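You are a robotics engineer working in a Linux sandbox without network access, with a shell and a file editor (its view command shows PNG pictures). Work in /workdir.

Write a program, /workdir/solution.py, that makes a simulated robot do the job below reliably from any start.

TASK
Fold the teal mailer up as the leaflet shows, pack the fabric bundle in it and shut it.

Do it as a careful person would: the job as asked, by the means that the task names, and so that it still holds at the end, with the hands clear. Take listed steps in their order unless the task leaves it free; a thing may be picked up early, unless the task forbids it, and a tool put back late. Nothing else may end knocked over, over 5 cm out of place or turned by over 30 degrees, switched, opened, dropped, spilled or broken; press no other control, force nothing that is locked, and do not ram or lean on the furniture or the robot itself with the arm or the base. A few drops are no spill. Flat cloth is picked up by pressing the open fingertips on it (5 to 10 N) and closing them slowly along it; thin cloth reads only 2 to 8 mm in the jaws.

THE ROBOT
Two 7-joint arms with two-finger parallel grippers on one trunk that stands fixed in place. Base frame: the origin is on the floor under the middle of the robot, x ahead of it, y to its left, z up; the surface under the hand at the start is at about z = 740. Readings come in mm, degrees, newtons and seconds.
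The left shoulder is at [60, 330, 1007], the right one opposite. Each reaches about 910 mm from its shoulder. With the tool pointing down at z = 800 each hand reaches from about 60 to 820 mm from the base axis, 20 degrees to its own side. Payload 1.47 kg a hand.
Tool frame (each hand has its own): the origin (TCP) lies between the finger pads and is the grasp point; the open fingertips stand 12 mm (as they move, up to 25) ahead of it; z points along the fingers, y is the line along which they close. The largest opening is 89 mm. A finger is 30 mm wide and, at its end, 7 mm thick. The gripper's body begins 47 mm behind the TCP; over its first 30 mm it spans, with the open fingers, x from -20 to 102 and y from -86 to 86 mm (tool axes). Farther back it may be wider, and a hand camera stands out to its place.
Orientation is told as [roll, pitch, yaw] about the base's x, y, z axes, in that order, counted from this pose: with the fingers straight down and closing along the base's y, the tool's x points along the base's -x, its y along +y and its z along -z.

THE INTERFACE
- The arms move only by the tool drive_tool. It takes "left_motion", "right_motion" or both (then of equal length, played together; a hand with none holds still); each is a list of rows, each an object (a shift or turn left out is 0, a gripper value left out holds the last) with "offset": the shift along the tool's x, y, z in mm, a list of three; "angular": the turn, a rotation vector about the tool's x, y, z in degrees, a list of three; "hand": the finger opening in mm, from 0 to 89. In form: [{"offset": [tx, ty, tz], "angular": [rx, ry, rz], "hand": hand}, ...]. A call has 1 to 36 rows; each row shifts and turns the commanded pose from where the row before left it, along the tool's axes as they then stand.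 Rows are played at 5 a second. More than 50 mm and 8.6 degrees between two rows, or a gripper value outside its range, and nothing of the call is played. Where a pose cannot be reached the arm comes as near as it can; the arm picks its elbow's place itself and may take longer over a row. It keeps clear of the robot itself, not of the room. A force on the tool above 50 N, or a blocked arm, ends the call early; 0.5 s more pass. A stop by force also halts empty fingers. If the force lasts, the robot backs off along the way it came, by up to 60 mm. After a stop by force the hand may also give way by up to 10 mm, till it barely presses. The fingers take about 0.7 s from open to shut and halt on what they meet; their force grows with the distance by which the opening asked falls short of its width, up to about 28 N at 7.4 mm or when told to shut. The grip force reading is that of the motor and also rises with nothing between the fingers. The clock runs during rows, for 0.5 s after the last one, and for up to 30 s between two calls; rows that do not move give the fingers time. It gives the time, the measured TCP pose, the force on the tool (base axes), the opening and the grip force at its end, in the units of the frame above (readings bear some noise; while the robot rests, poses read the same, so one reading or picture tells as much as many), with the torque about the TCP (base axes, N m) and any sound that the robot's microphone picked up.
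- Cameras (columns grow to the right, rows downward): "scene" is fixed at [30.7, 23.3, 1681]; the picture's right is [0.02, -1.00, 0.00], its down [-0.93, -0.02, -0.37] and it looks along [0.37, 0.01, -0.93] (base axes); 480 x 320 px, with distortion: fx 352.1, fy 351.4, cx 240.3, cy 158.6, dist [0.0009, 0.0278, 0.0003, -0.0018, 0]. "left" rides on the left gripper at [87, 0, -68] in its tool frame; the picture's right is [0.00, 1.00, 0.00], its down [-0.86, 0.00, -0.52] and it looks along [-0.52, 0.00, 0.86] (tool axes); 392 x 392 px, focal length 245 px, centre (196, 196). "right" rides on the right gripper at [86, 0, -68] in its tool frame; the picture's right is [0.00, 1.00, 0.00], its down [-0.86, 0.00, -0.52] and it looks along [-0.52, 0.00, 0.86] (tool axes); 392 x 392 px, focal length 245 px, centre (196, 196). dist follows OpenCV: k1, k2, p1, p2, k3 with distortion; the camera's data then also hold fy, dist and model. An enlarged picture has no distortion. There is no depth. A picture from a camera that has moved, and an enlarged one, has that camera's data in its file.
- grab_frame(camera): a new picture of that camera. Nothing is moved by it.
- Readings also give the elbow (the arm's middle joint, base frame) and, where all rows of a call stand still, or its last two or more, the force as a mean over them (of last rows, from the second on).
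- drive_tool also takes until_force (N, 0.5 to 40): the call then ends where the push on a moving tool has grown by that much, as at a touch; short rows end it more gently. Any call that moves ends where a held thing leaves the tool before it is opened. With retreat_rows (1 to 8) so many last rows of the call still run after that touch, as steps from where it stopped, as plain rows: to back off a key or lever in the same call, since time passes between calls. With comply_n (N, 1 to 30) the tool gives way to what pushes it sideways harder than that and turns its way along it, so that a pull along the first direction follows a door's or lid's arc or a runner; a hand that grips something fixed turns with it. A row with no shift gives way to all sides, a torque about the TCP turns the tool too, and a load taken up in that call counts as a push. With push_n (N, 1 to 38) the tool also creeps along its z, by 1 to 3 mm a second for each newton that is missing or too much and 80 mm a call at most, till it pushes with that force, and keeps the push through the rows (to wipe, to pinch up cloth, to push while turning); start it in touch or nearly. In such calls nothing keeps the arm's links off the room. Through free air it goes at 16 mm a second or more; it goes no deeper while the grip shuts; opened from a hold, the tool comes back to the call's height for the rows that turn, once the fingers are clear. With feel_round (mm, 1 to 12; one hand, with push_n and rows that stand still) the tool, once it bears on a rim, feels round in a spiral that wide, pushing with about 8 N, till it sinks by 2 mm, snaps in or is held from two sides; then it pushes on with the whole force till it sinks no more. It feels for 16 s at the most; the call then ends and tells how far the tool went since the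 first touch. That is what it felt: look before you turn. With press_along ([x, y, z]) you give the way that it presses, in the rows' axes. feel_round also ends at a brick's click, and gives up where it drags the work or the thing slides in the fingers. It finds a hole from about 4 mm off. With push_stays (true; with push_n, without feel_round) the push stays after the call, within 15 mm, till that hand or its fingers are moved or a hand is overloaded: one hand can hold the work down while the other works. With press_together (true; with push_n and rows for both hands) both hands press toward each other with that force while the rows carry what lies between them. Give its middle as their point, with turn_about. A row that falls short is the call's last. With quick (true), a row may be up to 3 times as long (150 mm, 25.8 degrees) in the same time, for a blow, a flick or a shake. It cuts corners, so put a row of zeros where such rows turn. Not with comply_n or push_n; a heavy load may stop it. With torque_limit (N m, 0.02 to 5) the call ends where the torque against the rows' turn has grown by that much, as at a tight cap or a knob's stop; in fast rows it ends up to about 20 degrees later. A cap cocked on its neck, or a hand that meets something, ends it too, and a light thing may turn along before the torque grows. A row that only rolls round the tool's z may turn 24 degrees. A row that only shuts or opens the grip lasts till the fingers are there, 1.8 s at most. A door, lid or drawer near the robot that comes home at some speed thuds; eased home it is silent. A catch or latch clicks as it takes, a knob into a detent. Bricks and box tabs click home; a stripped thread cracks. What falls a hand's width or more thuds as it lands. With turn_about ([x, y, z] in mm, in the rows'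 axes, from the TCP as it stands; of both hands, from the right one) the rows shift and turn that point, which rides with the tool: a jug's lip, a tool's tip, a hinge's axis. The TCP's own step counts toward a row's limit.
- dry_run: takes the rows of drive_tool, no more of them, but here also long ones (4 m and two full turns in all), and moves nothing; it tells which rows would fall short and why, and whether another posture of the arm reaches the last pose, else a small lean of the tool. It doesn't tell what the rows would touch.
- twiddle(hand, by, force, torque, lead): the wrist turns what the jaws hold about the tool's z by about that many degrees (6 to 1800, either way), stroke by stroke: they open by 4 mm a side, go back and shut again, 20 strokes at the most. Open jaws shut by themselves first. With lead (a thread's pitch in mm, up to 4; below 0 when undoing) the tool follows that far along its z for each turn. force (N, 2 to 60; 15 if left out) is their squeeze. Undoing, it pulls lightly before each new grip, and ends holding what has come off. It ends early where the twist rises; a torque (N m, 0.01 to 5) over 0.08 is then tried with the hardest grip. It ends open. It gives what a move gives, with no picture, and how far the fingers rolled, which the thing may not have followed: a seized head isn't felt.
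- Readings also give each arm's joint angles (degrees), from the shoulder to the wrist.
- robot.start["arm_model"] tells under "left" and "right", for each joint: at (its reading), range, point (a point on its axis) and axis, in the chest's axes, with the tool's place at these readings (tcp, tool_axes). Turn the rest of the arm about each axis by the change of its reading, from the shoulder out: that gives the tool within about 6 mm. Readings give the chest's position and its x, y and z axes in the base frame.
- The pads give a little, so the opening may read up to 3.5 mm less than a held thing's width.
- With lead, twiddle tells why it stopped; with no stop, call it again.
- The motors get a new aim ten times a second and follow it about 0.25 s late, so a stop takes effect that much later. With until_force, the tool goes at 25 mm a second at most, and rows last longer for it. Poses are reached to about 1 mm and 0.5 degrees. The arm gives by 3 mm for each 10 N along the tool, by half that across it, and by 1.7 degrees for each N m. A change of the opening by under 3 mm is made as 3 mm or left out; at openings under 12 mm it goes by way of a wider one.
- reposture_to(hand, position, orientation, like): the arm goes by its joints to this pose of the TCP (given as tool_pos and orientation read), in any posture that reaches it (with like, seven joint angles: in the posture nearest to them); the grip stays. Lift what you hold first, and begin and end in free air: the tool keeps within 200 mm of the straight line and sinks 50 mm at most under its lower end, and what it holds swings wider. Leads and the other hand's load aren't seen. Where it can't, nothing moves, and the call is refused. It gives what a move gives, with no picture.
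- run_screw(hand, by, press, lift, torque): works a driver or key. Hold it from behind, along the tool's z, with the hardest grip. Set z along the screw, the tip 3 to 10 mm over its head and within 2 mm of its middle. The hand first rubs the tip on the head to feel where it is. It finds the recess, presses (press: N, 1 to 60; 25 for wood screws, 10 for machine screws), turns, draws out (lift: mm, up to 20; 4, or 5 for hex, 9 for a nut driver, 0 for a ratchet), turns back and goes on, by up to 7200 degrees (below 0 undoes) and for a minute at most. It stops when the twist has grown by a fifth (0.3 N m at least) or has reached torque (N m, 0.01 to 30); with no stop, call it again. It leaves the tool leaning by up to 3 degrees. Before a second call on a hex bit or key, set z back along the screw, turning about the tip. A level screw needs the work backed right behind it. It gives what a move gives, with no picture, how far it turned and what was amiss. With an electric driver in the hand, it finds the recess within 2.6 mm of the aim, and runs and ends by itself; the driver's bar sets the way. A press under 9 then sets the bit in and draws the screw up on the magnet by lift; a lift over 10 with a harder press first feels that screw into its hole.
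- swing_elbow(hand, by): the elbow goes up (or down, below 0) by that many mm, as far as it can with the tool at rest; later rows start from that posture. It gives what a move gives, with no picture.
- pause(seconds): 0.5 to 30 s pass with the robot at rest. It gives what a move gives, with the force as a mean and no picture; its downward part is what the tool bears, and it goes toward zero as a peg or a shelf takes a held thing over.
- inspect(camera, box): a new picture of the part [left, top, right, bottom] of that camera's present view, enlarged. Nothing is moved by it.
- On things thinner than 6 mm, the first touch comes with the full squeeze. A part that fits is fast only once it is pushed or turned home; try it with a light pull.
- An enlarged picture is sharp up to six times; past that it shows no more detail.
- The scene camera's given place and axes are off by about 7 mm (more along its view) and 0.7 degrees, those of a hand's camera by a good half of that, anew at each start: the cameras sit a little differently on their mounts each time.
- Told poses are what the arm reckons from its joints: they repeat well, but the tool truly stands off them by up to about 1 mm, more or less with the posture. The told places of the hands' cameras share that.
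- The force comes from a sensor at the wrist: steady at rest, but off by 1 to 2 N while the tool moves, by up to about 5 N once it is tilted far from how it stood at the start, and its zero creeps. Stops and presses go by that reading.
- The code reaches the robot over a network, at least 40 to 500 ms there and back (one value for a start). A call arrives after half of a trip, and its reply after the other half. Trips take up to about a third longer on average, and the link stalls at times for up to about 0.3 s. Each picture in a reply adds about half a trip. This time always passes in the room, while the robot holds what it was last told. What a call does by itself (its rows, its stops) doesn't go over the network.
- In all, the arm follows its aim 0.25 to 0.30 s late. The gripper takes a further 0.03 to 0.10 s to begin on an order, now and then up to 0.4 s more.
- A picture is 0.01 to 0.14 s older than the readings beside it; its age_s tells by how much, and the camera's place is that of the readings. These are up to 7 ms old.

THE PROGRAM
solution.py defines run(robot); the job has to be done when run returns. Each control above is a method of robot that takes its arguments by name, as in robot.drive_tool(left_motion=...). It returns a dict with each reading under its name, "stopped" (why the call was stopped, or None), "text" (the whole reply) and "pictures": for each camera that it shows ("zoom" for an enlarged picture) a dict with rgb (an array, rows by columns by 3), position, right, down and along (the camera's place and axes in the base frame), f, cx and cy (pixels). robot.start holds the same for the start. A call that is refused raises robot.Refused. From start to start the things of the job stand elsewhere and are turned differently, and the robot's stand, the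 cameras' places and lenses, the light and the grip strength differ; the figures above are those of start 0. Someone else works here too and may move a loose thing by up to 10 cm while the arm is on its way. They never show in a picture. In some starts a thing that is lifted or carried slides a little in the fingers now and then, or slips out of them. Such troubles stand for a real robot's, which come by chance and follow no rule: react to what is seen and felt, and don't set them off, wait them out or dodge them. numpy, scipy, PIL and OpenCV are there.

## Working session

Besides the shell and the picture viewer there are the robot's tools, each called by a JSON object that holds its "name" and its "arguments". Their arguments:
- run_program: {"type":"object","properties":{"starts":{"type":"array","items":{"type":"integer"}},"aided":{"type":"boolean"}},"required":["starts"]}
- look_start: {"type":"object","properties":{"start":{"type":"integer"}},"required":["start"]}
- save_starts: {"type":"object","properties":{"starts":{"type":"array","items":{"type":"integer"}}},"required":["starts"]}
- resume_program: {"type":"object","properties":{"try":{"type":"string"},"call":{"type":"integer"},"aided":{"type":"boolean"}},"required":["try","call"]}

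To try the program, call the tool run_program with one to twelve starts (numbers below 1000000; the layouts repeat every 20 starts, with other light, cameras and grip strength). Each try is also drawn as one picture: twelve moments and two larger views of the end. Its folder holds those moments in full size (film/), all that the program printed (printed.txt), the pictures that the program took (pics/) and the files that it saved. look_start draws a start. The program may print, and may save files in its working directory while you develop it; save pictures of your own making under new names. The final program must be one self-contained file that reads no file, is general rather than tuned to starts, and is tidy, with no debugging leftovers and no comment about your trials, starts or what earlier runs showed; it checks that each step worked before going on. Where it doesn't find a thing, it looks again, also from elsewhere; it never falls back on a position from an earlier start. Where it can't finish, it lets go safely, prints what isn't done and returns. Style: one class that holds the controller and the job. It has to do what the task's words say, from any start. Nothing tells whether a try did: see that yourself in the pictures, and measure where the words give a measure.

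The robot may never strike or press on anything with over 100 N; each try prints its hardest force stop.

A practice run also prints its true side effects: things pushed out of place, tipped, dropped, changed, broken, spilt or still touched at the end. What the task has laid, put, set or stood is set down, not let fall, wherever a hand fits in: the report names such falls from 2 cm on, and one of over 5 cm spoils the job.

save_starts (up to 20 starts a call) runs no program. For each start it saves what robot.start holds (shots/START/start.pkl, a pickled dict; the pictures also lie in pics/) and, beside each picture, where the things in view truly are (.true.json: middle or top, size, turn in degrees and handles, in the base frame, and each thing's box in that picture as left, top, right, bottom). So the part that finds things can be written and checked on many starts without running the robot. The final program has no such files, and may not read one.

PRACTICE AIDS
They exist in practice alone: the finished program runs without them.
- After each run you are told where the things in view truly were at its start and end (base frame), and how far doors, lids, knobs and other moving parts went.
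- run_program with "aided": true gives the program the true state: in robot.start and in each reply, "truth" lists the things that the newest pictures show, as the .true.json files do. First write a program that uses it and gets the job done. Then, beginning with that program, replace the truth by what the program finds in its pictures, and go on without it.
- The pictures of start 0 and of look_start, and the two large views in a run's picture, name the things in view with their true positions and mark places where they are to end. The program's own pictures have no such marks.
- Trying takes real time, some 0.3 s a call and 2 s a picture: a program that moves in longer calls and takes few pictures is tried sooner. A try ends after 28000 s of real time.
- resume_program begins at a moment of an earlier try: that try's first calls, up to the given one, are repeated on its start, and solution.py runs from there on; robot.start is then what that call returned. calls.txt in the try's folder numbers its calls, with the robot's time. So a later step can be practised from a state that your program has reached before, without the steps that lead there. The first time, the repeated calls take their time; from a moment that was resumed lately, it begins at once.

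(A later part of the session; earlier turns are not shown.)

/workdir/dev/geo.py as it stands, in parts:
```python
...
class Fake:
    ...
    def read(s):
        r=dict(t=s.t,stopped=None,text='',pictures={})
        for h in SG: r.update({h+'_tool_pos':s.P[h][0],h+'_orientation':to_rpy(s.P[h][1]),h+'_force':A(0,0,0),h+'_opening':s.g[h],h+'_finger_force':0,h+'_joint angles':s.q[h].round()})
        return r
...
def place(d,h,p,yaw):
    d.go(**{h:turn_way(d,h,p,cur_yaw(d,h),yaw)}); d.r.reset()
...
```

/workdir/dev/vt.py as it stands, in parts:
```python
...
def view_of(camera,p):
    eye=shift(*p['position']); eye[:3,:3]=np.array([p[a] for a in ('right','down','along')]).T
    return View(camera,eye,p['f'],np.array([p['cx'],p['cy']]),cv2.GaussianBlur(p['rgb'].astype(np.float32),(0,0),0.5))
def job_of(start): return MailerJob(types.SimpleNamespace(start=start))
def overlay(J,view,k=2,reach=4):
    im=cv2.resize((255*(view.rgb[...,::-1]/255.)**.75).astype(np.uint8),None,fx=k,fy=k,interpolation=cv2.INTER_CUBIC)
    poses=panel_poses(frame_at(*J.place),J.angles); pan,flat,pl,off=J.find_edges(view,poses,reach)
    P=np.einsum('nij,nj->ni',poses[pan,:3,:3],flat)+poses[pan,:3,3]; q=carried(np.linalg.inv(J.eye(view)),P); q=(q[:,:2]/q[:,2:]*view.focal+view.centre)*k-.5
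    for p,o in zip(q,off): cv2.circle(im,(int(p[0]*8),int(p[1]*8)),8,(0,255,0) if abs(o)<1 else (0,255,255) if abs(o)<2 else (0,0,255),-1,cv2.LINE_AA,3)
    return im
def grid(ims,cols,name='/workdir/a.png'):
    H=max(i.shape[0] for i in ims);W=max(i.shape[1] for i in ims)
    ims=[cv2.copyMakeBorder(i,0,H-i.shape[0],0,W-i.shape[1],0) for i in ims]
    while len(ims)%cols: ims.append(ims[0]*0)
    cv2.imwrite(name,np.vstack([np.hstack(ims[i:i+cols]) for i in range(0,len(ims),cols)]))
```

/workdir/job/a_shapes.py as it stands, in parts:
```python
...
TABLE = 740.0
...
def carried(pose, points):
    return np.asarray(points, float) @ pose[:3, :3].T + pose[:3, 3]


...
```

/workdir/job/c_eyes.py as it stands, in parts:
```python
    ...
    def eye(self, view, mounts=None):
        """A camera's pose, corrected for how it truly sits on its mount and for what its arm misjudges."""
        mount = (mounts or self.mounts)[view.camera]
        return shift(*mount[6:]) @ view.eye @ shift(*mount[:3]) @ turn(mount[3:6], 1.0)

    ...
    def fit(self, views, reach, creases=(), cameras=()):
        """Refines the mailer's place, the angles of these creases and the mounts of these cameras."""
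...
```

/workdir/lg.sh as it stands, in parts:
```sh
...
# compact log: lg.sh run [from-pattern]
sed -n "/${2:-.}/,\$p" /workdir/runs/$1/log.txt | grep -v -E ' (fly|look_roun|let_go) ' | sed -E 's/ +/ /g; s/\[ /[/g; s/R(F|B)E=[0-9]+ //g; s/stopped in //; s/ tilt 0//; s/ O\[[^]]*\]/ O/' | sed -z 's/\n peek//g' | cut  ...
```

View /workdir/runs/060_start1/film.png

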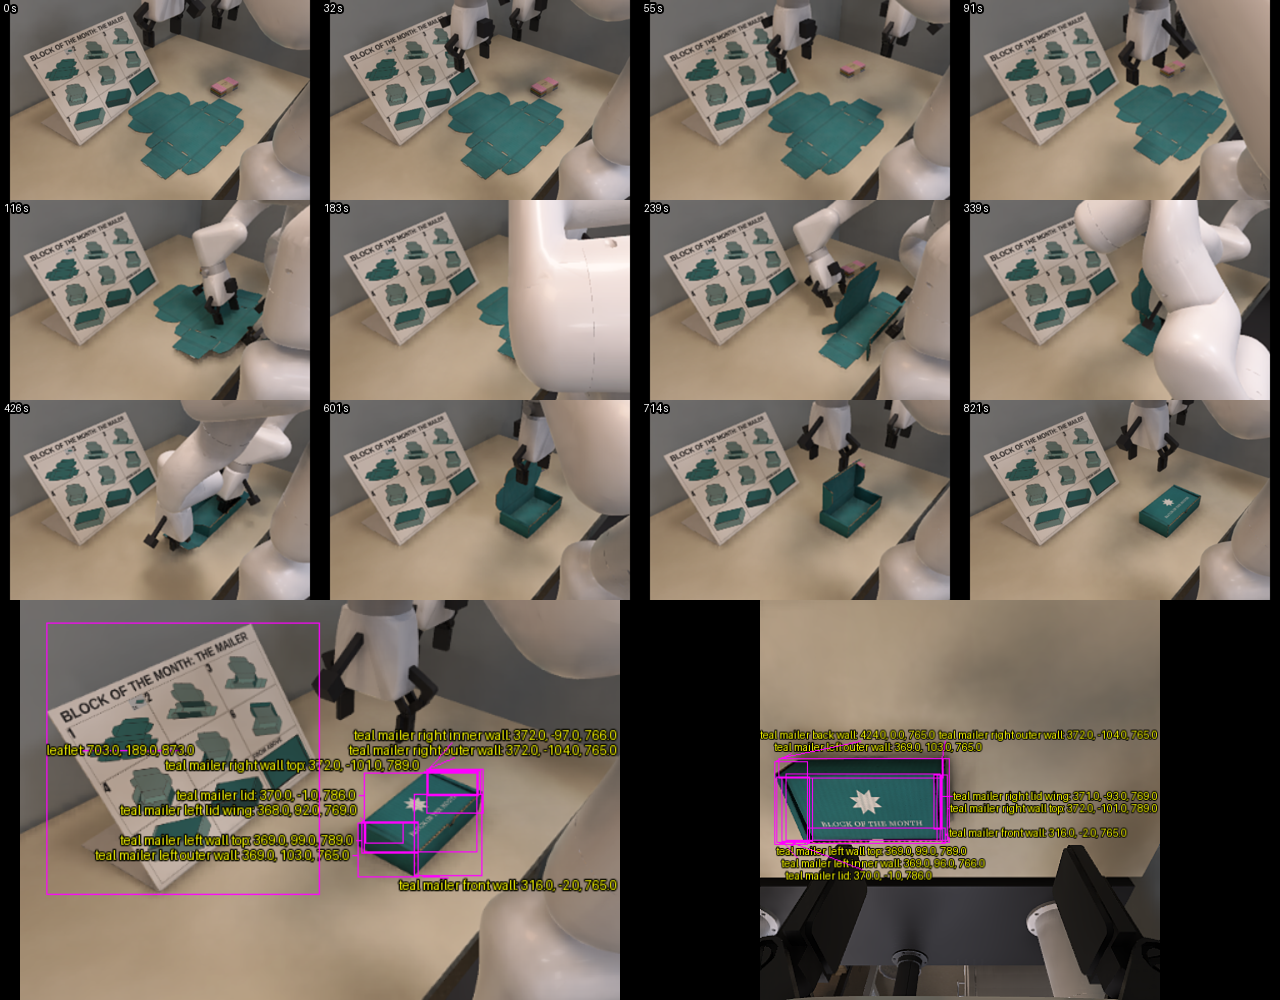

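```bash
cd /workdir; cp -r job dev/job_060; for s in 1 2 12 7 15; do echo == $s; grep -E '^#|STOP|!!' runs/060_start$s/log.txt | sed -E 's/ +/ /g; s/\[ /[/g; s/; the commanded.*//; s/stopped in //; s/\(the readings.*//' | cut -c1-260; done
```

```text
== 1
# edge 182.1 [2.8 -1.6 1.7 -0.3 -0.2 -0.2 0.2 0.6] [0.1 1.9 -3.8 -0.1 -0.2 -0.2 -0.2 -0.6]
#1 call 16 t26 start: place [352.2 102.1 -1.4] err [-0. 0.1 -0. ] match 0.95 
 STOP row 2 (right hand): the force on the tool changed by as much as was asked
#2 call 32 t55 clear the bundle out of the way: place [352.3 102.1 -1.3] err [0.1 0. 0. ] match 0.96 
#3 call 46 t82 lay the blank in front of the robot: place [316.2 2.7 -0.2] err [-0.1 0.1 0.1] match 0.96 LBE=0(-3) LW=0(+3) RBE=0(-4)
#4 call 67 t132 raise the front wall: place [323.1 3.5 0. ] err [0.1 -0.3 0. ] match 0.97 FW=36 BW=10
#5 call 79 t166 crease the front wall: place [325. 3.6 0.1] err [0. -0.2 0.1] match 0.96 FW=87 BW=10 LFE=-33 RFE=-33 F=10
#6 call 86 t183 draw the mailer near: place [302. 3.8 0.3] err [0. -0.2 0.3] match 0.96 FW=84 BW=9 LFE=-33 RFE=-33 F=9
#7 call 105 t229 fold the back wall: place [299.9 4. 1.1] err [0.6 0. 0.3] match 0.91 T=1(-3) LFE=-33(+3) LBE=-34 RFE=-33 RBE=-34 RW=0(-4) RWT=0(-3)
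#8 call 112 t250 carry the mailer out: place [365. 1.6 0.6] err [0.2 0.2 0.3] match 0.94 FW=87(-3) BW=92 LFE=-32(+3) LBE=-34 LWT=0(-3) RBE=-34
#9 call 125 t291 fold the right ears: place [365.3 1.2 0.6] err [0.5 -0.4 0.2] match 0.92 FW=81 LFE=-32(+4) RFE=81 RBE=82(-3) RWT=0(-3)
#10 call 141 t348 fold the left ears: place [365.4 1.6 0.5] err [0.4 -0.1 -0. ] match 0.91 LFE=81 LBE=81 LWT=0(-3) RFE=81 RBE=82(+3)
#11 call 151 t382 square the walls: place [364.7 0.2 0.1] err [-0.3 0. 0.1] match 0.89 FW=87(-6) BW=92 LFE=81(-4) LBE=81 RFE=81 RBE=82(+3) F=0(+3)
#12 call 178 t442 raise the left wall: place [366.4 -0.3 0. ] err [1.1 -0.3 -0.2] match 0.89 L=1(-4) LFE=81 LBE=82 LOW=43 LWT=7(+3) LIW=15(-3) RFE=80 RBE=82(+3)
 STOP row 36 (left hand): the held thing left the tool
 !! heard: click, click
#13 call 195 t490 roll the left wall in: place [367.2 0.5 0.1] err [1.9 -0.1 -0.1] match 0.90 L=1(-3) LFE=89 LBE=89 LOW=89 LWT=86(+3) LIW=93(-3) RFE=80(-3) RBE=82
#14 call 216 t542 raise the right wall: place [367.5 0.5 0.1] err [2.1 -0.2 -0.2] match 0.88 L=1(-4) LFE=89 LOW=89(-3) LWT=86(-23) LIW=93 RFE=84(-3) RBE=84 ROW=42 RWT=13(-7) RIW=3(+3)
 !! heard: click, click
#15 call 232 t588 roll the right wall in: place [367.1 0. 0.1] err [2.1 -0.3 0.1] match 0.88 L=1(-3) LFE=89 LBE=89(-3) LOW=89 LWT=86 LIW=93 RFE=89 ROW=89 RWT=89 RIW=90
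#16 call 245 t629 fold the tuck: place [367.7 -0.1 -0. ] err [2.7 -0.1 -0. ] match 0.85 L=1(-3) T=50(-3) LFE=89 LOW=89 LWT=86(-20) LIW=93 RFE=89 RBE=89 RW=0(-3) ROW=89 RWT=89 RIW=90
#17 call 255 t664 fold the right wing: place [368. -0. 0.] err [2. 0.3 0. ] match 0.88 T=50(-3) LFE=89 LOW=89 LWT=86(-20) LIW=93 RFE=89 RBE=90 RW=89(-6) ROW=89 RWT=89 RIW=90
#18 call 269 t714 fold the left wing: place [368.1 -0.6 0.1] err [2.1 -0.3 0.1] match 0.85 T=50(-4) LFE=89 LBE=89 LW=88(-4) LOW=89 LWT=86 LIW=93 RFE=89 RW=89 ROW=89 RWT=89 RIW=90
#19 call 278 t739 lean the lid back: place [368.5 -0.2 0.2] err [1.5 -0.5 0.2] match 0.81 L=-18 T=38(-4) LFE=89 LBE=89(-5) LW=88(-3) LOW=89 LWT=86 LIW=93 RFE=89 RW=89(+5) ROW=89 RWT=89 RIW=90
 STOP row 3 (right hand): the force on the tool changed by as much as was asked
#20 call 293 t778 pack the bundle: place [371.3 -0. 0.9] err [1.5 -0.4 0.1] match 0.80 FW=90 BW=89 L=-18 T=38(-4) LW=88(-3) LOW=89 LWT=86 LIW=93 RBE=89 RW=89(+5) ROW=89 RWT=89 RIW=90
#21 call 313 t820 shut the lid: place [369.3 -1.4 0.8] err [-0.9 -0.4 -0.1] match 0.90 FW=89 BW=92 L=91 T=88 LW=89 LOW=89 LWT=86 LIW=93 RW=89 ROW=89 RWT=89 RIW=90
== 2
# edge 229.4 [3.5 -3.9 -10.7 -0.1 -0. 0.6 -0.3 1.8] [1.8 0. 1.1 0.2 -0.1 0.2 0.3 -1.8]
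#1 call 16 t23 start: place [417.4 31.9 101.4] err [-1.6 -1.1 -0.3] match 0.93 
 STOP row 3 (right hand): the force on the tool changed by as much as was asked
#2 call 34 t53 clear the bundle out of the way: place [417.7 31.7 101.4] err [-1.3 -1.5 -0.1] match 0.98 
#3 call 48 t83 lay the blank in front of the robot: place [357.4 -3.1 2.8] err [-1.6 -1.4 0.1] match 0.95 BW=0(+3) LBE=0(-4) LW=0(+4) RBE=0(-4)
#4 call 71 t134 raise the front wall: place [363.1 -1.5 2.4] err [-1.1 -1.3 -0.1] match 0.97 FW=35 BW=10
#5 call 84 t168 crease the front wall: place [365.7 -1.7 2.4] err [-2.3 -1.3 0.1] match 0.97 FW=89 BW=10 LFE=-34 RFE=-34 F=10
#6 call 91 t186 draw the mailer near: place [306.2 -1. 0.4] err [-1.8 -1. -0. ] match 0.97 FW=84 BW=9 LFE=-34 RFE=-34 F=8
#7 call 107 t224 fold the back wall: place [304.1 -0.7 1.1] err [-0.9 -1. 0. ] match 0.92 LFE=-34(+3) LBE=-33 RFE=-34 RBE=-33
#8 call 114 t243 carry the mailer out: place [362.8 0.5 0.3] err [-1.2 -0.7 0.3] match 0.93 FW=89(-3) BW=92 LFE=-34(+3) LBE=-33 LWT=-0(-3) RBE=-33
#9 call 127 t281 fold the right ears: place [362.1 -0.1 0.1] err [-1.9 -1.3 0.1] match 0.89 FW=81 LFE=-34 RFE=82(-3) RBE=80(-4) RWT=0(-3)
#10 call 142 t336 fold the left ears: place [362.5 0.1 0.2] err [-1.5 -0.9 0.2] match 0.93 LFE=82 LBE=80 LIW=-0(-3) RFE=82 RBE=80
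#11 call 152 t369 square the walls: place [363.1 0.5 0.4] err [-1.9 -0.7 0.4] match 0.89 FW=89(-5) BW=92 LFE=82(-3) LBE=80 RFE=82(+13) RBE=80
 STOP row 5 (right hand): the force on the tool passed its limit at 50 N 
#12 call 178 t425 raise the left wall: place [364.9 -8.9 0.2] err [-1.1 -0.9 0.2] match 0.95 FW=89 L=1(-3) LFE=82 LBE=80 LW=0(-3) LWT=10(-3) LIW=1(+3) RFE=82(+5) RBE=80(+3) RW=0(-3)
#13 call 195 t464 raise the left wall: place [365.3 -9.1 0.3] err [-0.7 -1.1 0.3] match 0.78 L=1(+8) T=1(+3) LFE=82 LBE=81 LOW=43 LWT=15(-4) LIW=4(+5) RFE=82 RBE=80 RW=0(-14)
 !! heard: click, click
#14 call 211 t508 roll the left wall in: place [366.2 -8.7 0.1] err [0.2 -0.7 0.1] match 0.91 FW=88 LFE=89 LBE=89 LOW=89 LWT=86(+5) LIW=94(-4) RFE=82(-3) RBE=80
#15 call 231 t554 raise the right wall: place [366.5 -8.3 0.1] err [0.5 -0.6 0.1] match 0.88 L=1(-4) LFE=89 LW=0(+3) LOW=89(-3) LWT=85(-22) LIW=94 RFE=83(-3) RBE=83 ROW=42 RWT=15(-6) RIW=3(+3)
 !! heard: click, click
#16 call 247 t598 roll the right wall in: place [366.8 -10.3 0.2] err [0.8 -1. 0.2] match 0.88 LFE=89 LBE=89(-4) LOW=89 LWT=85 LIW=94 RFE=89 ROW=89 RWT=89 RIW=90
#17 call 261 t638 fold the tuck: place [367. -10.2 0.1] err [0.7 -0.9 -0.2] match 0.83 L=1(-3) T=50(-3) LFE=89 LOW=89(-3) LWT=85(-22) LIW=94 RFE=89 RBE=89(-5) RW=0(-3) ROW=89 RWT=89 RIW=90
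#18 call 271 t672 fold the right wing: place [366.6 -11. -0.2] err [0.6 -1. -0.2] match 0.87 L=-0(-3) T=50(-3) LFE=89 LOW=89(-3) LWT=85(-19) LIW=94 RFE=89 RBE=90 RW=90(-6) ROW=89 RWT=89 RIW=90
#19 call 284 t718 fold the left wing: place [366.3 -11.5 -0.1] err [0.3 -1.5 -0.1] match 0.86 T=50(-4) LFE=89 LBE=90 LW=87(-4) LOW=89 LWT=85 LIW=94 RFE=89 RW=90(-3) ROW=89 RWT=89 RIW=90
#20 call 294 t743 lean the lid back: place [366.2 -10.9 -0.1] err [-0.1 -1.2 0.2] match 0.78 L=-17(+4) T=38(-5) LFE=89 LBE=89 LW=87(-4) LOW=89 LWT=85 LIW=94 RFE=89 RW=90(+7) ROW=89 RWT=89 RIW=90
 STOP row 3 (right hand): the force on the tool changed by as much as was asked
#21 call 309 t780 pack the bundle: place [369.3 -11.4 0.4] err [-0.5 -1.4 0.2] match 0.78 FW=90 BW=89 L=-17(+4) T=38(-4) LW=87(-4) LOW=89 LWT=85 LIW=94 RW=90(+7) ROW=89 RWT=89 RIW=90
#22 call 329 t819 shut the lid: place [364.3 -12.5 0.3] err [-2.9 -1.5 0.1] match 0.91 FW=89 BW=92 L=91 T=89 LW=89 LOW=89 LWT=85 LIW=94 RW=89 ROW=89 RWT=89 RIW=90
== 12
# edge 234.5 [0.9 0.7 -0.1 0.1 0.3 -0.2 -0.5 0.1] [-5.9 2.2 -2.2 -0. 0. -0. 0.5 -0.1]
#1 call 16 t26 start: place [352.4 67.2 27.6] err [-0.4 -0.5 -0.1] match 0.94 
 STOP row 3 (right hand): the force on the tool changed by as much as was asked
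#2 call 44 t75 clear the bundle out of the way: place [352.6 66.9 27.6] err [-0.2 -0.9 -0.1] match 0.98 
#3 call 60 t109 lay the blank in front of the robot: place [362.5 -0.1 1.5] err [-0.5 -1. -0.2] match 0.95 LBE=0(-3) LW=0(+3) RBE=0(-5) RW=0(+4)
#4 call 81 t159 raise the front wall: place [369. 1.3 1. ] err [0. -0.7 -0.1] match 0.97 FW=36 BW=10
#5 call 94 t194 crease the front wall: place [371.3 1.3 0.9] err [-0.7 -0.7 -0.2] match 0.97 FW=88 BW=10 LFE=-36 RFE=-36 F=10
#6 call 101 t212 draw the mailer near: place [312.3 1.4 -0. ] err [-0.3 -0.6 -0.2] match 0.98 FW=83 BW=9 LFE=-36 RFE=-36 RWT=-0(-3) F=9
#7 call 118 t254 fold the back wall: place [310.7 0.8 0.7] err [0. -1.2 -0.2] match 0.92 LFE=-36(+6) LBE=-34 RFE=-36 RBE=-34 RW=0(-3) RWT=-0(-3)
#8 call 125 t274 carry the mailer out: place [364.1 1. 0.5] err [0.1 -0.8 -0.1] match 0.95 FW=88 BW=92 LFE=-36(+3) LBE=-34 LWT=-0(-3) RBE=-34
#9 call 138 t316 fold the right ears: place [364.4 0.4 0.4] err [0.4 -1. -0.1] match 0.93 FW=81 LFE=-36(+4) LWT=-0(-3) RFE=82 RBE=82 RWT=-0(-4)
#10 call 153 t372 fold the left ears: place [364.8 0.6 0.4] err [0.5 -1. 0.1] match 0.93 LFE=81 LBE=82 RFE=82(-3) RBE=82(+5)
#11 call 163 t408 square the walls: place [364.7 -0.1 -0.1] err [-0.3 -1. -0.1] match 0.88 FW=89(-4) BW=92 LFE=81(-3) LBE=82 RFE=82(+6) RBE=82 F=0(+3)
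 STOP row 7 (left hand): the force on the tool passed its limit at 50 N 
#12 call 176 t441 raise the left wall: place [366.3 -1.6 0.1] err [1.1 -0.9 -0.2] match 0.94 FW=89 L=1(-6) LFE=81 LBE=82 LW=0(-3) RFE=82(-4) RBE=82(+3) RW=0(-3)
#13 call 194 t483 raise the left wall: place [366.1 -1.9 0. ] err [0.7 -0.9 -0.3] match 0.80 L=1(+4) T=1(+5) LFE=81 LBE=82 LOW=43(+4) LWT=8(+3) LIW=19(-12) RFE=82(-3) RBE=82(+3) RW=0(-10)
 STOP row 36 (left hand): the held thing left the tool
 !! heard: click, click
#14 call 210 t531 roll the left wall in: place [367.4 -2.2 0.1] err [1.6 -1.2 -0.2] match 0.91 FW=88 L=1(-4) LFE=89 LBE=89 LOW=89 LWT=88 LIW=91 RFE=82(-3) RBE=81
#15 call 228 t579 raise the right wall: place [367.2 -1.5 0.2] err [1.6 -0.9 -0.1] match 0.90 L=1(-5) LFE=89 LOW=89 LWT=88(-16) LIW=92 RFE=83 RBE=84 ROW=42 RWT=12(-5) RIW=5
 STOP row 36 (right hand): the held thing left the tool
 !! heard: click, click
#16 call 244 t626 roll the right wall in: place [367.3 -2.6 -0.1] err [1.3 -1.4 -0. ] match 0.90 FW=89 L=1(-3) LFE=89 LBE=89(-3) LOW=89 LWT=88 LIW=92 RFE=89 RBE=89 ROW=89 RWT=88 RIW=91
#17 call 258 t666 fold the tuck: place [367.3 -1.9 -0.1] err [1.3 -0.2 -0.2] match 0.84 FW=89 L=2(-3) T=50(-3) LFE=89 LBE=89 LOW=89 LWT=88 LIW=92 ROW=89 RWT=88 RIW=91
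#18 call 268 t700 fold the right wing: place [368.3 -2.7 -0. ] err [1.3 -0.4 0. ] match 0.88 FW=90 T=50(-4) LFE=89 LBE=90 LOW=89 LWT=88 LIW=92 RW=87(-5) ROW=89 RWT=88 RIW=91
 STOP row 6 (right hand): the force on the tool passed its limit at 50 N 
#19 call 279 t734 fold the left wing: place [368.8 -3.4 -0. ] err [1.8 -1.2 0. ] match 0.80 FW=90 T=50(-4) LFE=89 LBE=90 LOW=89 LWT=88 LIW=92 RW=87(-3) ROW=89 RWT=88 RIW=91
#20 call 289 t768 fold the left wing: place [369.2 -3.1 -0. ] err [1.9 -1.1 -0.3] match 0.85 FW=90 T=50(-3) LFE=89 LBE=90 LW=88(-3) LOW=89 LWT=88 LIW=92 RW=87 ROW=89 RWT=88 RIW=91
#21 call 298 t793 lean the lid back: place [369.7 -2.5 0.1] err [1.7 -1.2 0.1] match 0.80 L=-18 T=38 LFE=89 LBE=89 LW=88 LOW=89 LWT=88 LIW=92 RBE=89 RW=87(+4) ROW=89 RWT=88 RIW=91
 STOP row 3 (right hand): the force on the tool changed by as much as was asked
#22 call 313 t830 pack the bundle: place [372.8 -2.7 0.1] err [1.8 -1.5 0.1] match 0.81 FW=90 BW=89 L=-18 T=38 LW=88 LOW=89 LWT=88 LIW=92 RW=87(+3) ROW=89 RWT=88 RIW=91
#23 call 333 t869 shut the lid: place [368.6 -4.3 0.2] err [-1.2 -1.1 -0.1] match 0.90 FW=89 BW=92 L=91 T=88 LW=89 LOW=89 LWT=87 LIW=92 RW=89 ROW=89 RWT=88 RIW=91
== 7
# edge 234.1 [1.8 -1.6 -4.7 -0.3 -0.1 0.3 -0.3 1.3] [-2.3 -0.3 -0.7 0.5 -0.1 0.2 0.3 -1.3]
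#1 call 16 t27 start: place [318.5 80. 7.2] err [-1.6 0.7 -0. ] match 0.94 
 STOP row 3 (right hand): the force on the tool changed by as much as was asked
#2 call 32 t51 clear the bundle out of the way: place [318.7 80.1 7.2] err [-1.4 0.8 -0. ] match 0.94 LBE=0(-3) LW=0(+4)
#3 call 42 t67 lay the blank in front of the robot: place [349.2 2. 0.6] err [-1.8 0.9 -0. ] match 0.94 LBE=-0(-3) LW=0(+4) RW=0(+4)
#4 call 51 t82 lay the blank in front of the robot: place [349.7 1.7 0.6] err [-1.3 0.8 0.1] match 0.93 T=0(-3) LBE=0(-3)
#5 call 59 t96 lay the blank in front of the robot: place [349.5 1.7 0.6] err [-1.5 0.8 0.1] match 0.94 LBE=0(-3) LW=0(+3)
== 15
# edge 231.4 [0.9 0.4 -1. -0.2 -0.1 -0.1 0.4 0.6] [2. -2.9 -5.9 -0.2 0.5 -0.1 -0.4 -0.6]
#1 call 16 t28 start: place [398.2 80.4 -1.8] err [0.4 0.5 0.1] match 0.96 
#2 call 27 t53 lay the blank in front of the robot: place [359.8 1.9 -0.7] err [0.1 -0. 0.1] match 0.96 L=0(-3) LBE=0(-5) RBE=0(-4)
#3 call 48 t106 raise the front wall: place [366.8 3.3 -0.9] err [1. 0.3 0. ] match 0.97 FW=35 BW=10
 STOP row 5 (left hand): the force on the tool passed its limit at 50 N 
#4 call 58 t135 crease the front wall: place [366.8 3.4 -0.9] err [0.6 0.2 -0. ] match 0.97 FW=35 BW=10
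 STOP row 11 (left hand): the force on the tool passed its limit at 50 N 
#5 call 65 t154 crease the front wall: place [367. 3.4 -0.9] err [0.8 0.2 -0. ] match 0.96 FW=35 BW=10
 STOP row 5 (left hand): the force on the tool passed its limit at 51 N 
#6 call 75 t179 crease the front wall: place [367.1 3.4 -0.9] err [0.3 -0. -0.1] match 0.97 FW=35 BW=10 F=3
```

```bash
cd /workdir && f() { sed -E 's/ +/ /g; s/\[ /[/g; s/; the commanded.*//; s/stopped in //; s/\(the readings.*//' | cut -c1-150; }; echo 15; sed -n '/^#3/,/^#6/p' runs/060_start15/log.txt | grep -v look_ | f; echo 1; sed -n '/^#4/,/^#5/p' runs/060_start1/log.txt | f;  echo 2; sed -n '/^#11/,/^#13/p' runs/060_start2/log.txt | f
```

```text
15
#3 call 48 t106 raise the front wall: place [366.8 3.3 -0.9] err [1. 0.3 0. ] match 0.97 FW=35 BW=10
 49 fly H[-126.4 -0.4 2.7]F[-2.3 2.2 7.8]g89 O[20.6 1.6 31.9]F[-0.1 0.4 0.5]g89
 50 hold_down H[-126.4 -0.4 2.7]F[-2.3 1.2 7.2]g89 O[21.7 -0.6 8.9]F[-0.5 -0.1 10.1]g89
 51 nudge H[-126.4 -0.4 2.7]F[-2.1 1.2 7. ]g89 O[21.6 -0.6 8.6]F[-1.2 -0. 16.3]g89
 STOP row 5 (left hand): the force on the tool passed its limit at 50 N 
 52 crease_fr H[-125.8 -1.8 2.5]F[-3. 0.5 2.2]g90 O[22.2 -0.7 9.1]F[-0.4 -0. 2. ]g89
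 53 let_go H[-156.6 -1.7 74.8]F[0.5 0.6 -0.2]g89 O[22.2 -0.7 9. ]F[-0.4 -0. 3.6]g89
 54 let_go H[-156.6 -1.8 74.9]F[0.1 0.2 -0.3]g89 O[55.1 -1. 80.5]F[-0. 0.1 0.4]g89
 55 fly H[-58.3 126.9 248.4]F[0. -0.1 0. ]g89 O[100.9 -125.6 246.3]F[-0.1 0.2 -0.1]g89
#4 call 58 t135 crease the front wall: place [366.8 3.4 -0.9] err [0.6 0.2 -0. ] match 0.97 FW=35 BW=10
 STOP row 11 (left hand): the force on the tool passed its limit at 50 N 
 59 fly H[-126.9 -0.7 2.3]F[0.1 0.1 1.9]g89 O[22.2 1. 31.6]F[-0.2 -0. 0.2]g89
 60 let_go H[-161.6 -0.9 74.5]F[0.3 0.2 -0.3]g89 O[22.2 0.2 31.6]F[-0.1 0.2 0.5]g89
 61 let_go H[-161.3 -1. 74.4]F[0.2 0.3 -0.3]g89 O[56.4 0.7 103.8]F[-0.1 0.4 0.5]g89
 62 fly H[-60.3 125.7 248.1]F[0. -0.1 0.2]g89 O[100.2 -125.8 247.5]F[-0.4 0. -0.2]g89
#5 call 65 t154 crease the front wall: place [367. 3.4 -0.9] err [0.8 0.2 -0. ] match 0.96 FW=35 BW=10
 66 fly H[-125.9 -1. 3. ]F[-2.2 1.7 7.5]g89 O[21.9 -0. 30.3]F[-0.6 -0. 0.8]g89
 67 hold_down H[-125.9 -1. 3. ]F[-1.8 1.7 7. ]g89 O[21.4 -1.1 8.7]F[-1. -0. 9.1]g89
 68 nudge H[-126. -1. 3.]F[-1.6 1.4 6.7]g89 O[21.4 -1.1 8.4]F[-0.8 -0.1 16.5]g89
 STOP row 5 (left hand): the force on the tool passed its limit at 51 N 
 69 crease_fr H[-126.5 -1.5 2.7]F[-2. 0.8 2.5]g89 O[21.8 -1.1 9.1]F[-0.6 0.4 3.2]g89
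 70 let_go H[-158.3 -1.4 74.5]F[0.2 0.2 -0.3]g89 O[21.9 -1.2 9. ]F[-0.6 0.3 3.1]g89
 71 let_go H[-157.9 -1.6 74.4]F[0.3 0.3 -0.2]g89 O[55.2 -1.5 80.9]F[-0.2 0.1 0.6]g89
 72 fly H[-59.2 125.5 247.4]F[0.2 -0.2 -0.1]g89 O[100.7 -125.4 246.9]F[0.1 0. 0.2]g89
#6 call 75 t179 crease the front wall: place [367.1 3.4 -0.9] err [0.3 -0. -0.1] match 0.97 FW=35 BW=10 F=3
1
#4 call 67 t132 raise the front wall: place [323.1 3.5 0. ] err [0.1 -0.3 0. ] match 0.97 FW=36 BW=10
 68 fly H[-123.6 0.9 6.7]F[-0.2 -0.2 0. ]g89 O[23.4 0.8 30.2]F[-0.3 0.6 1.2]g89
 69 hold_down H[-123.4 1.2 6.9]F[-0.2 -0.1 -0.1]g89 O[20.6 -0.9 8.8]F[-1.2 -0.5 12.8]g89
 70 nudge H[-123.4 1.2 6.9]F[-0.2 -0.2 0.1]g89 O[20.6 -0.8 8.7]F[-1.4 -0.7 16.7]g89
 71 crease_fr H[-36. -0.5 22.3]F[-11.7 3. 11.7]g89 O[23.3 -1. 8.8]F[2.9 0.1 14.1]g89
 72 nudge H[-34.3 -0.7 19.5]F[-11.5 3.1 12.4]g89 O[23.3 -1. 8.7]F[3.2 0.5 13.5]g89
 73 nudge H[-31.9 -0.9 15.4]F[-11.9 1.2 10.1]g89 O[23.5 -1.1 8.8]F[4.5 0.8 14.1]g89
 74 crease_fr H[-90.1 -0.1 63.2]F[-0.6 -0.1 0.1]g89 O[23.4 -1. 8.8]F[2.8 0.2 14.1]g89
 75 crease_fr H[-90. -0.2 63. ]F[-0.5 -0.2 -0.2]g89 O[20.6 -1.2 32.1]F[0.2 0.3 1. ]g89
 76 fly H[-60.6 125.3 248.7]F[-0.8 -0.2 0.1]g89 O[98.7 -125.3 249.3]F[-0.6 -0.1 0.1]g89
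 77 look_roun H[-60.5 125.2 248.7]F[-0.8 -0.2 0.1]g89 O[98.6 -124.8 249.1]F[-0.2 0. -0.1]g89
#5 call 79 t166 crease the front wall: place [325. 3.6 0.1] err [0. -0.2 0.1] match 0.96 FW=87 BW=10 LFE=-33 RFE=-33 F=10
2
#11 call 152 t369 square the walls: place [363.1 0.5 0.4] err [-1.9 -0.7 0.4] match 0.89 FW=89(-5) BW=92 LFE=82(-3) LBE=80 RFE=82(+13) RBE=80
 153 fly H[-31.9 209.7 278.5]F[0.4 -0.5 0.6]g89 O[-34.7 -210.5 277.4]F[0.1 -0.9 0.4]g89
 156 fly H[-12.4 227. 25.8]F[0.5 -0.3 0.7]g0 O[-17.2 -39.3 25.6]F[-0.2 -0.5 0.6]g0
 157 hold_down H[-12.6 226.9 26. ]F[0.6 -0. 0.6]g0 O[-17. -40. 3.8]F[-1.8 -2.7 17.5]g0
 158 nudge H[-12.6 226.9 26. ]F[0.5 -0.2 0.7]g0 O[-16.9 -40. 3.8]F[-2.3 -3.1 23.2]g0
 159 nudge H[-12.6 226.9 26. ]F[0.7 -0.2 0.7]g0 O[-16.9 -40. 3.8]F[-1.1 -0.8 22.3]g0
 160 seat_on_e H[-11.7 225.4 0.3]F[-0.2 -0.1 4.1]g0 O[-16.9 -40. 3.8]F[-1. -0.9 21.9]g0
 161 nudge H[-11.6 225.4 0.3]F[-0. -0.1 4.1]g0 O[-16.9 -40. 3.8]F[-0.9 -0.9 22. ]g0
 162 nudge H[-11.6 225.4 0.3]F[-0.2 0. 4.1]g0 O[-16.9 -40. 3.8]F[-0.9 -0.8 22.1]g0
 163 nudge H[-11.9 225.4 0.3]F[0.7 -0.3 1.1]g0 O[-16.9 -40. 3.8]F[-1. -0.9 22.1]g0
 164 nudge H[-11.6 225.3 0.3]F[1. -0.1 3.2]g0 O[-16.9 -40. 3.8]F[-1. -0.8 22.1]g0
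 165 seat_on_e H[-12.2 218.8 0.4]F[1.8 15.9 6.8]g0 O[-16.9 -41.4 3.8]F[-1.1 -3.9 23.7]g0
 166 nudge H[-12.1 218.9 0.3]F[0.7 6.7 4.8]g0 O[-16.9 -41.5 3.8]F[-1. -3.8 23.6]g0
 167 nudge H[-12.2 218.9 0.4]F[0.2 8.5 5.6]g0 O[-16.9 -41.5 3.8]F[-1.1 -4. 23.6]g0
 168 raise_sid H[-12.2 217.6 10.4]F[2.2 6. 1. ]g0 O[-16.9 -41.5 3.8]F[-1. -4.1 23.7]g0
 169 raise_sid H[-11.1 213.4 20.2]F[3.1 7. 1.8]g0 O[-17. -41.6 3.8]F[-1.2 -4.2 24.1]g0
 170 raise_sid H[-11.2 209.5 26. ]F[2.1 8. 2.9]g0 O[-17. -41.6 3.8]F[-1.2 -4.1 24.4]g0
 171 raise_sid H[-11.1 198.4 37.1]F[2.3 4.4 3.3]g0 O[-17. -41.7 3.8]F[-1.3 -4.4 24.1]g0
 STOP row 5 (right hand): the force on the tool passed its limit at 50 N 
 173 raise_sid H[-11.9 199.9 41.9]F[0.7 -0.6 0.4]g0 O[-17. -43.4 4. ]F[1. -4.8 22.3]g0
 174 raise_sid H[-11.5 199.5 41.8]F[0.5 -0.6 0.5]g0 O[-16.7 -40.8 23.2]F[0.2 -0.4 -0.3]g8
 175 fly H[20.7 124.8 248.3]F[0.6 -0.4 0.7]g89 O[-61. -126.3 246. ]F[0.3 -0.5 -0.1]g88
 176 look_roun H[20.7 125.1 248.3]F[0.6 -0.6 0.7]g89 O[-60.9 -126.2 246.2]F[0.4 -0.4 0.1]g88
#12 call 178 t425 raise the left wall: place [364.9 -8.9 0.2] err [-1.1 -0.9 0.2] match 0.95 FW=89 L=1(-3) LFE=82 LBE=80 LW=0(-3) LWT=10(-3) LIW=1(+3)
 179 fly H[-12.8 226.5 26.2]F[1. -0.6 0.5]g0 O[-18.1 -39.9 24.8]F[0.4 -0.8 -0.1]g0
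 180 hold_down H[-12.9 226.4 26.2]F[0.6 -0.2 0.5]g0 O[-17.1 -40.6 3.8]F[-2.3 -3.8 16.9]g0
 181 nudge H[-13. 226.5 26.2]F[0.6 -0.4 0.4]g0 O[-17.1 -40.6 3.8]F[-1.7 -2.1 21.4]g0
 182 seat_on_e H[-11.5 225.6 0.2]F[-0.6 0.4 6. ]g0 O[-17.1 -40.6 3.8]F[-1.6 -2. 21.3]g0
 183 nudge H[-11.5 225.6 0.2]F[0.2 0.2 3.8]g0 O[-17.1 -40.6 3.8]F[-1.5 -1.8 21.2]g0
 184 seat_on_e H[-11.2 217.3 0.1]F[2. 9.9 2.5]g0 O[-17.1 -40.6 3.8]F[-1.6 -2.4 21.3]g0
 185 nudge H[-11.3 217.3 0.1]F[2.5 8. 1.9]g0 O[-17.1 -40.6 3.8]F[-1.7 -2.4 21.6]g0
 186 raise_sid H[-11.1 214.5 11.2]F[1.7 2. 0.8]g0 O[-17.1 -40.7 3.8]F[-1.7 -2.3 21.4]g0
 187 raise_sid H[-11.2 210. 19.9]F[0.8 1.4 0.9]g0 O[-17.1 -40.7 3.8]F[-1.5 -2.3 21.4]g0
 188 raise_sid H[-11.2 205.2 24.1]F[0.6 3. 1.3]g0 O[-17.1 -40.7 3.8]F[-1.4 -2.2 21.3]g0
 189 raise_sid H[-11.3 195. 32.3]F[0.9 2.3 1.4]g0 O[-17. -40.7 3.8]F[-1.4 -2.3 21.5]g0
 190 raise_sid H[-11.3 199.7 41.1]F[0.8 -0.5 0.5]g0 O[-16.9 -40.7 3.8]F[-1.4 -2.7 21.1]g0
 191 raise_sid H[-11.4 199.8 40.9]F[0.6 -0.5 0.3]g0 O[-17. -40.9 23.7]F[0.2 -0.4 -0.3]g8
 192 fly H[20.6 124.9 247.5]F[0.6 -0.4 0.7]g89 O[-59.3 -125.2 247.8]F[0.2 -0.4 -0.2]g89
 193 look_roun H[20.6 124.9 247.6]F[0.4 -0.3 0.7]g89 O[-59.3 -124.9 247.7]F[0.2 -0.5 -0.2]g89
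#13 call 195 t464 raise the left wall: place [365.3 -9.1 0.3] err [-0.7 -1.1 0.3] match 0.78 L=1(+8) T=1(+3) LFE=82 LBE=81 LOW=43 LWT=15(-4) LIW=4(+5)
```

```bash
cd /workdir && f() { sed -E 's/ +/ /g; s/\[ /[/g; s/; the commanded.*//; s/stopped in //; s/\(the readings.*//' | cut -c1-150; }; echo 12; sed -n '/^#11/,/^#12/p;/^#18/,/^#20/p' runs/060_start12/log.txt | f; sed -n 48,58p runs/060_start15/calls.txt | cut -c1-200; ls runs/060_start15 runs/060_start15/film
```

```text
12
#11 call 163 t408 square the walls: place [364.7 -0.1 -0.1] err [-0.3 -1. -0.1] match 0.88 FW=89(-4) BW=92 LFE=81(-3) LBE=82 RFE=82(+6) RBE=82 F=0(+3)
 164 fly H[-34.7 210. 279. ]F[-0.2 -0.2 -0.2]g88 O[-34.5 -210.4 277. ]F[-0.4 0.4 -0.7]g89
 167 fly H[-12.9 226.3 25.8]F[0. 0. -0.3]g0 O[-17.8 -39.9 24.8]F[-0.9 0.5 -0.4]g0
 168 hold_down H[-13. 226.2 25.9]F[0.1 0. -0.3]g0 O[-16.6 -40.3 3.5]F[-1.6 -3.3 15.8]g0
 169 nudge H[-13. 226.2 25.9]F[0.1 0.1 -0.3]g0 O[-16.7 -40.3 3.4]F[-1.1 -2.5 20.7]g0
 STOP row 7 (left hand): the force on the tool passed its limit at 50 N 
 170 seat_on_e H[-11.5 225.2 0.7]F[-0.4 0.8 0.8]g0 O[-16.7 -40.2 4.3]F[-1. -0.8 2.4]g0
 171 let_go H[-11.4 222.5 79.4]F[-0. 0.3 0. ]g14 O[-16.6 -40.1 4.3]F[-1.3 0.1 2. ]g0
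 172 let_go H[-11.4 222.5 79.5]F[-0.1 0.2 0.1]g14 O[-25.1 -52.4 80.7]F[-0.5 -0.2 -0.4]g14
 173 fly H[19.8 123.9 246.7]F[-0.4 0.2 -0.1]g89 O[-60.5 -125. 246.6]F[-0.5 0.6 -0.7]g89
 174 look_roun H[19.7 124.8 246.8]F[-0.4 0.4 -0.2]g89 O[-60.5 -125. 246.4]F[-0.6 0.7 -0.8]g89
#12 call 176 t441 raise the left wall: place [366.3 -1.6 0.1] err [1.1 -0.9 -0.2] match 0.94 FW=89 L=1(-6) LFE=81 LBE=82 LW=0(-3) RFE=82(-4) RBE=82(+3
#18 call 268 t700 fold the right wing: place [368.3 -2.7 -0. ] err [1.3 -0.4 0. ] match 0.88 FW=90 T=50(-4) LFE=89 LBE=90 LOW=89 LWT=88 LIW=92 RW=87(-
 269 fly H[-38.5 213.2 278.2]F[-0.5 0.2 -0.2]g89 O[-38.5 -207.8 276.9]F[-0.2 0.1 -0.5]g89
 272 fly H[78.5 183.3 117.7]F[-0. 0.3 0. ]g0 O[-36. -0.4 59.7]F[-0.1 0.4 -0.9]g0
 STOP row 6 (right hand): the force on the tool passed its limit at 50 N 
 273 hold_down H[78.3 183.3 117.9]F[-0.2 -0. -0.2]g0 O[-16.8 -0.6 5.6]F[-0.6 0.3 0.7]g0
 274 let_go H[76.8 251.9 157.3]F[0.1 0.2 -0.1]g14 O[-16.9 -0.6 5.7]F[-0.3 0.5 1.1]g0
 275 let_go H[76.9 251.7 157.2]F[-0.2 0.2 0. ]g14 O[-33.2 -1.1 82.8]F[0.2 0.5 -0.5]g14
 276 fly H[19.9 124.4 248. ]F[0.1 0.3 -0.2]g89 O[-60.1 -124.7 247.2]F[-0.1 0.4 -0.9]g89
 277 look_roun H[19.9 124.6 248. ]F[0.1 0.2 -0.4]g89 O[-60.1 -124.8 247.2]F[0. 0.3 -0.8]g89
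#19 call 279 t734 fold the left wing: place [368.8 -3.4 -0. ] err [1.8 -1.2 0. ] match 0.80 FW=90 T=50(-4) LFE=89 LBE=90 LOW=89 LWT=88 LIW=92 RW=87(-3
 280 fly H[79.7 183.6 116.2]F[-0.3 -0. 0.2]g0 O[-35.2 -0.8 60.7]F[-0.1 0.4 -0.9]g0
 281 hold_down H[79.3 183.5 116.6]F[-0.1 -0.1 0.1]g0 O[-15.7 -0.1 5.4]F[-1.4 -2.4 16.1]g0
 282 nudge H[79.3 183.5 116.6]F[-0.3 -0.1 0.1]g0 O[-15.6 -0.1 5.4]F[-0.4 -2.2 17.6]g0
 283 fold_wing H[26.9 138.3 87.1]F[-0. 0.1 0.3]g0 O[-15.6 -0.1 5.4]F[-0.5 -2.1 17.9]g0
 284 fold_wing H[45.2 156.5 87.3]F[-0.3 -0.5 0. ]g36 O[-15.6 0. 5.4]F[-0.4 -2.2 17.8]g0
 285 fold_wing H[45.2 156.4 87.2]F[-0. 0.2 -0.2]g36 O[-36.5 -0.6 58.5]F[0.2 0. -1.1]g8
 286 fly H[20. 124.2 248.5]F[-0.2 -0.1 -0.4]g89 O[-60.8 -124. 247.7]F[-0.2 0.4 -0.7]g89
 287 look_roun H[19.8 124.4 248.3]F[-0.3 0. -0.4]g89 O[-60.9 -124. 247.7]F[-0.2 0.4 -0.8]g89
#20 call 289 t768 fold the left wing: place [369.2 -3.1 -0. ] err [1.9 -1.1 -0.3] match 0.85 FW=90 T=50(-3) LFE=89 LBE=90 LW=88(-3) LOW=89 LWT=88 LIW=
48 107.6 s grab_frame
49 119.8 s drive_tool
50 122.5 s drive_tool
51 124.1 s drive_tool
52 125.9 s drive_tool
53 128.4 s drive_tool
54 130.9 s drive_tool
55 133.7 s drive_tool
56 134.9 s drive_tool
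57 135.4 s grab_frame
58 136.0 s grab_frame
runs/060_start15:
calls.txt
film
film.png
log.txt
pics
printed.txt
solution.py
sv01.pkl
sv02.pkl
sv03.pkl
sv04.pkl
sv05.pkl
sv06.pkl

runs/060_start15/film:
00_0s.png
01_12s.png
02_26s.png
03_47s.png
04_58s.png
05_71s.png
06_83s.png
07_96s.png
08_120s.png
09_145s.png
10_164s.png
11_181s.png
```

```bash
cd /workdir && cat > dev/v6.py <<'E'
"v6.py RUN k [t] : overlay (zoomed) with the estimate or with truth"
exec(open('/workdir/dev/vt.py').read())
J=job_of(pickle.load(open('/workdir/shots/0/start.pkl','rb')))
ims=[]
for a in sys.argv[1:]:
    d,k,*t=a.split(':')
    S=pickle.load(open(f'/workdir/runs/{d}/sv{int(k):02d}.pkl','rb'))
    J.__dict__.update(S['after'])
    if t: J.angles={**S['before']['angles'],**S['truth'][1]}
    vs=[view_of(c,p) for c,p in S['taken'] if c!='scene'][-2:]
    if t:
        for r in (4,3): J.fit(vs,r)
    print(S['name'],J.place-S['truth'][0])
    for v in vs:
        im=overlay(J,v,k=3)
        q=carried(np.linalg.inv(J.eye(v)),np.array([[*J.place[:2],TABLE+50]]))[0]; c=((q[:2]/q[2]*v.focal+v.centre)*3).astype(int)
        x0=int(np.clip(c[0]-400,0,1176-800)); y0=int(np.clip(c[1]-280,0,1176-560)); ims.append(im[y0:y0+560,x0:x0+800])
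grid(ims,2)
E
python3 dev/v6.py 060_start1:11:t 060_start1:17:t
```

```text
square the walls [ 0.62  0.56 -0.02]
fold the right wing [1.82 0.1  0.05]
```

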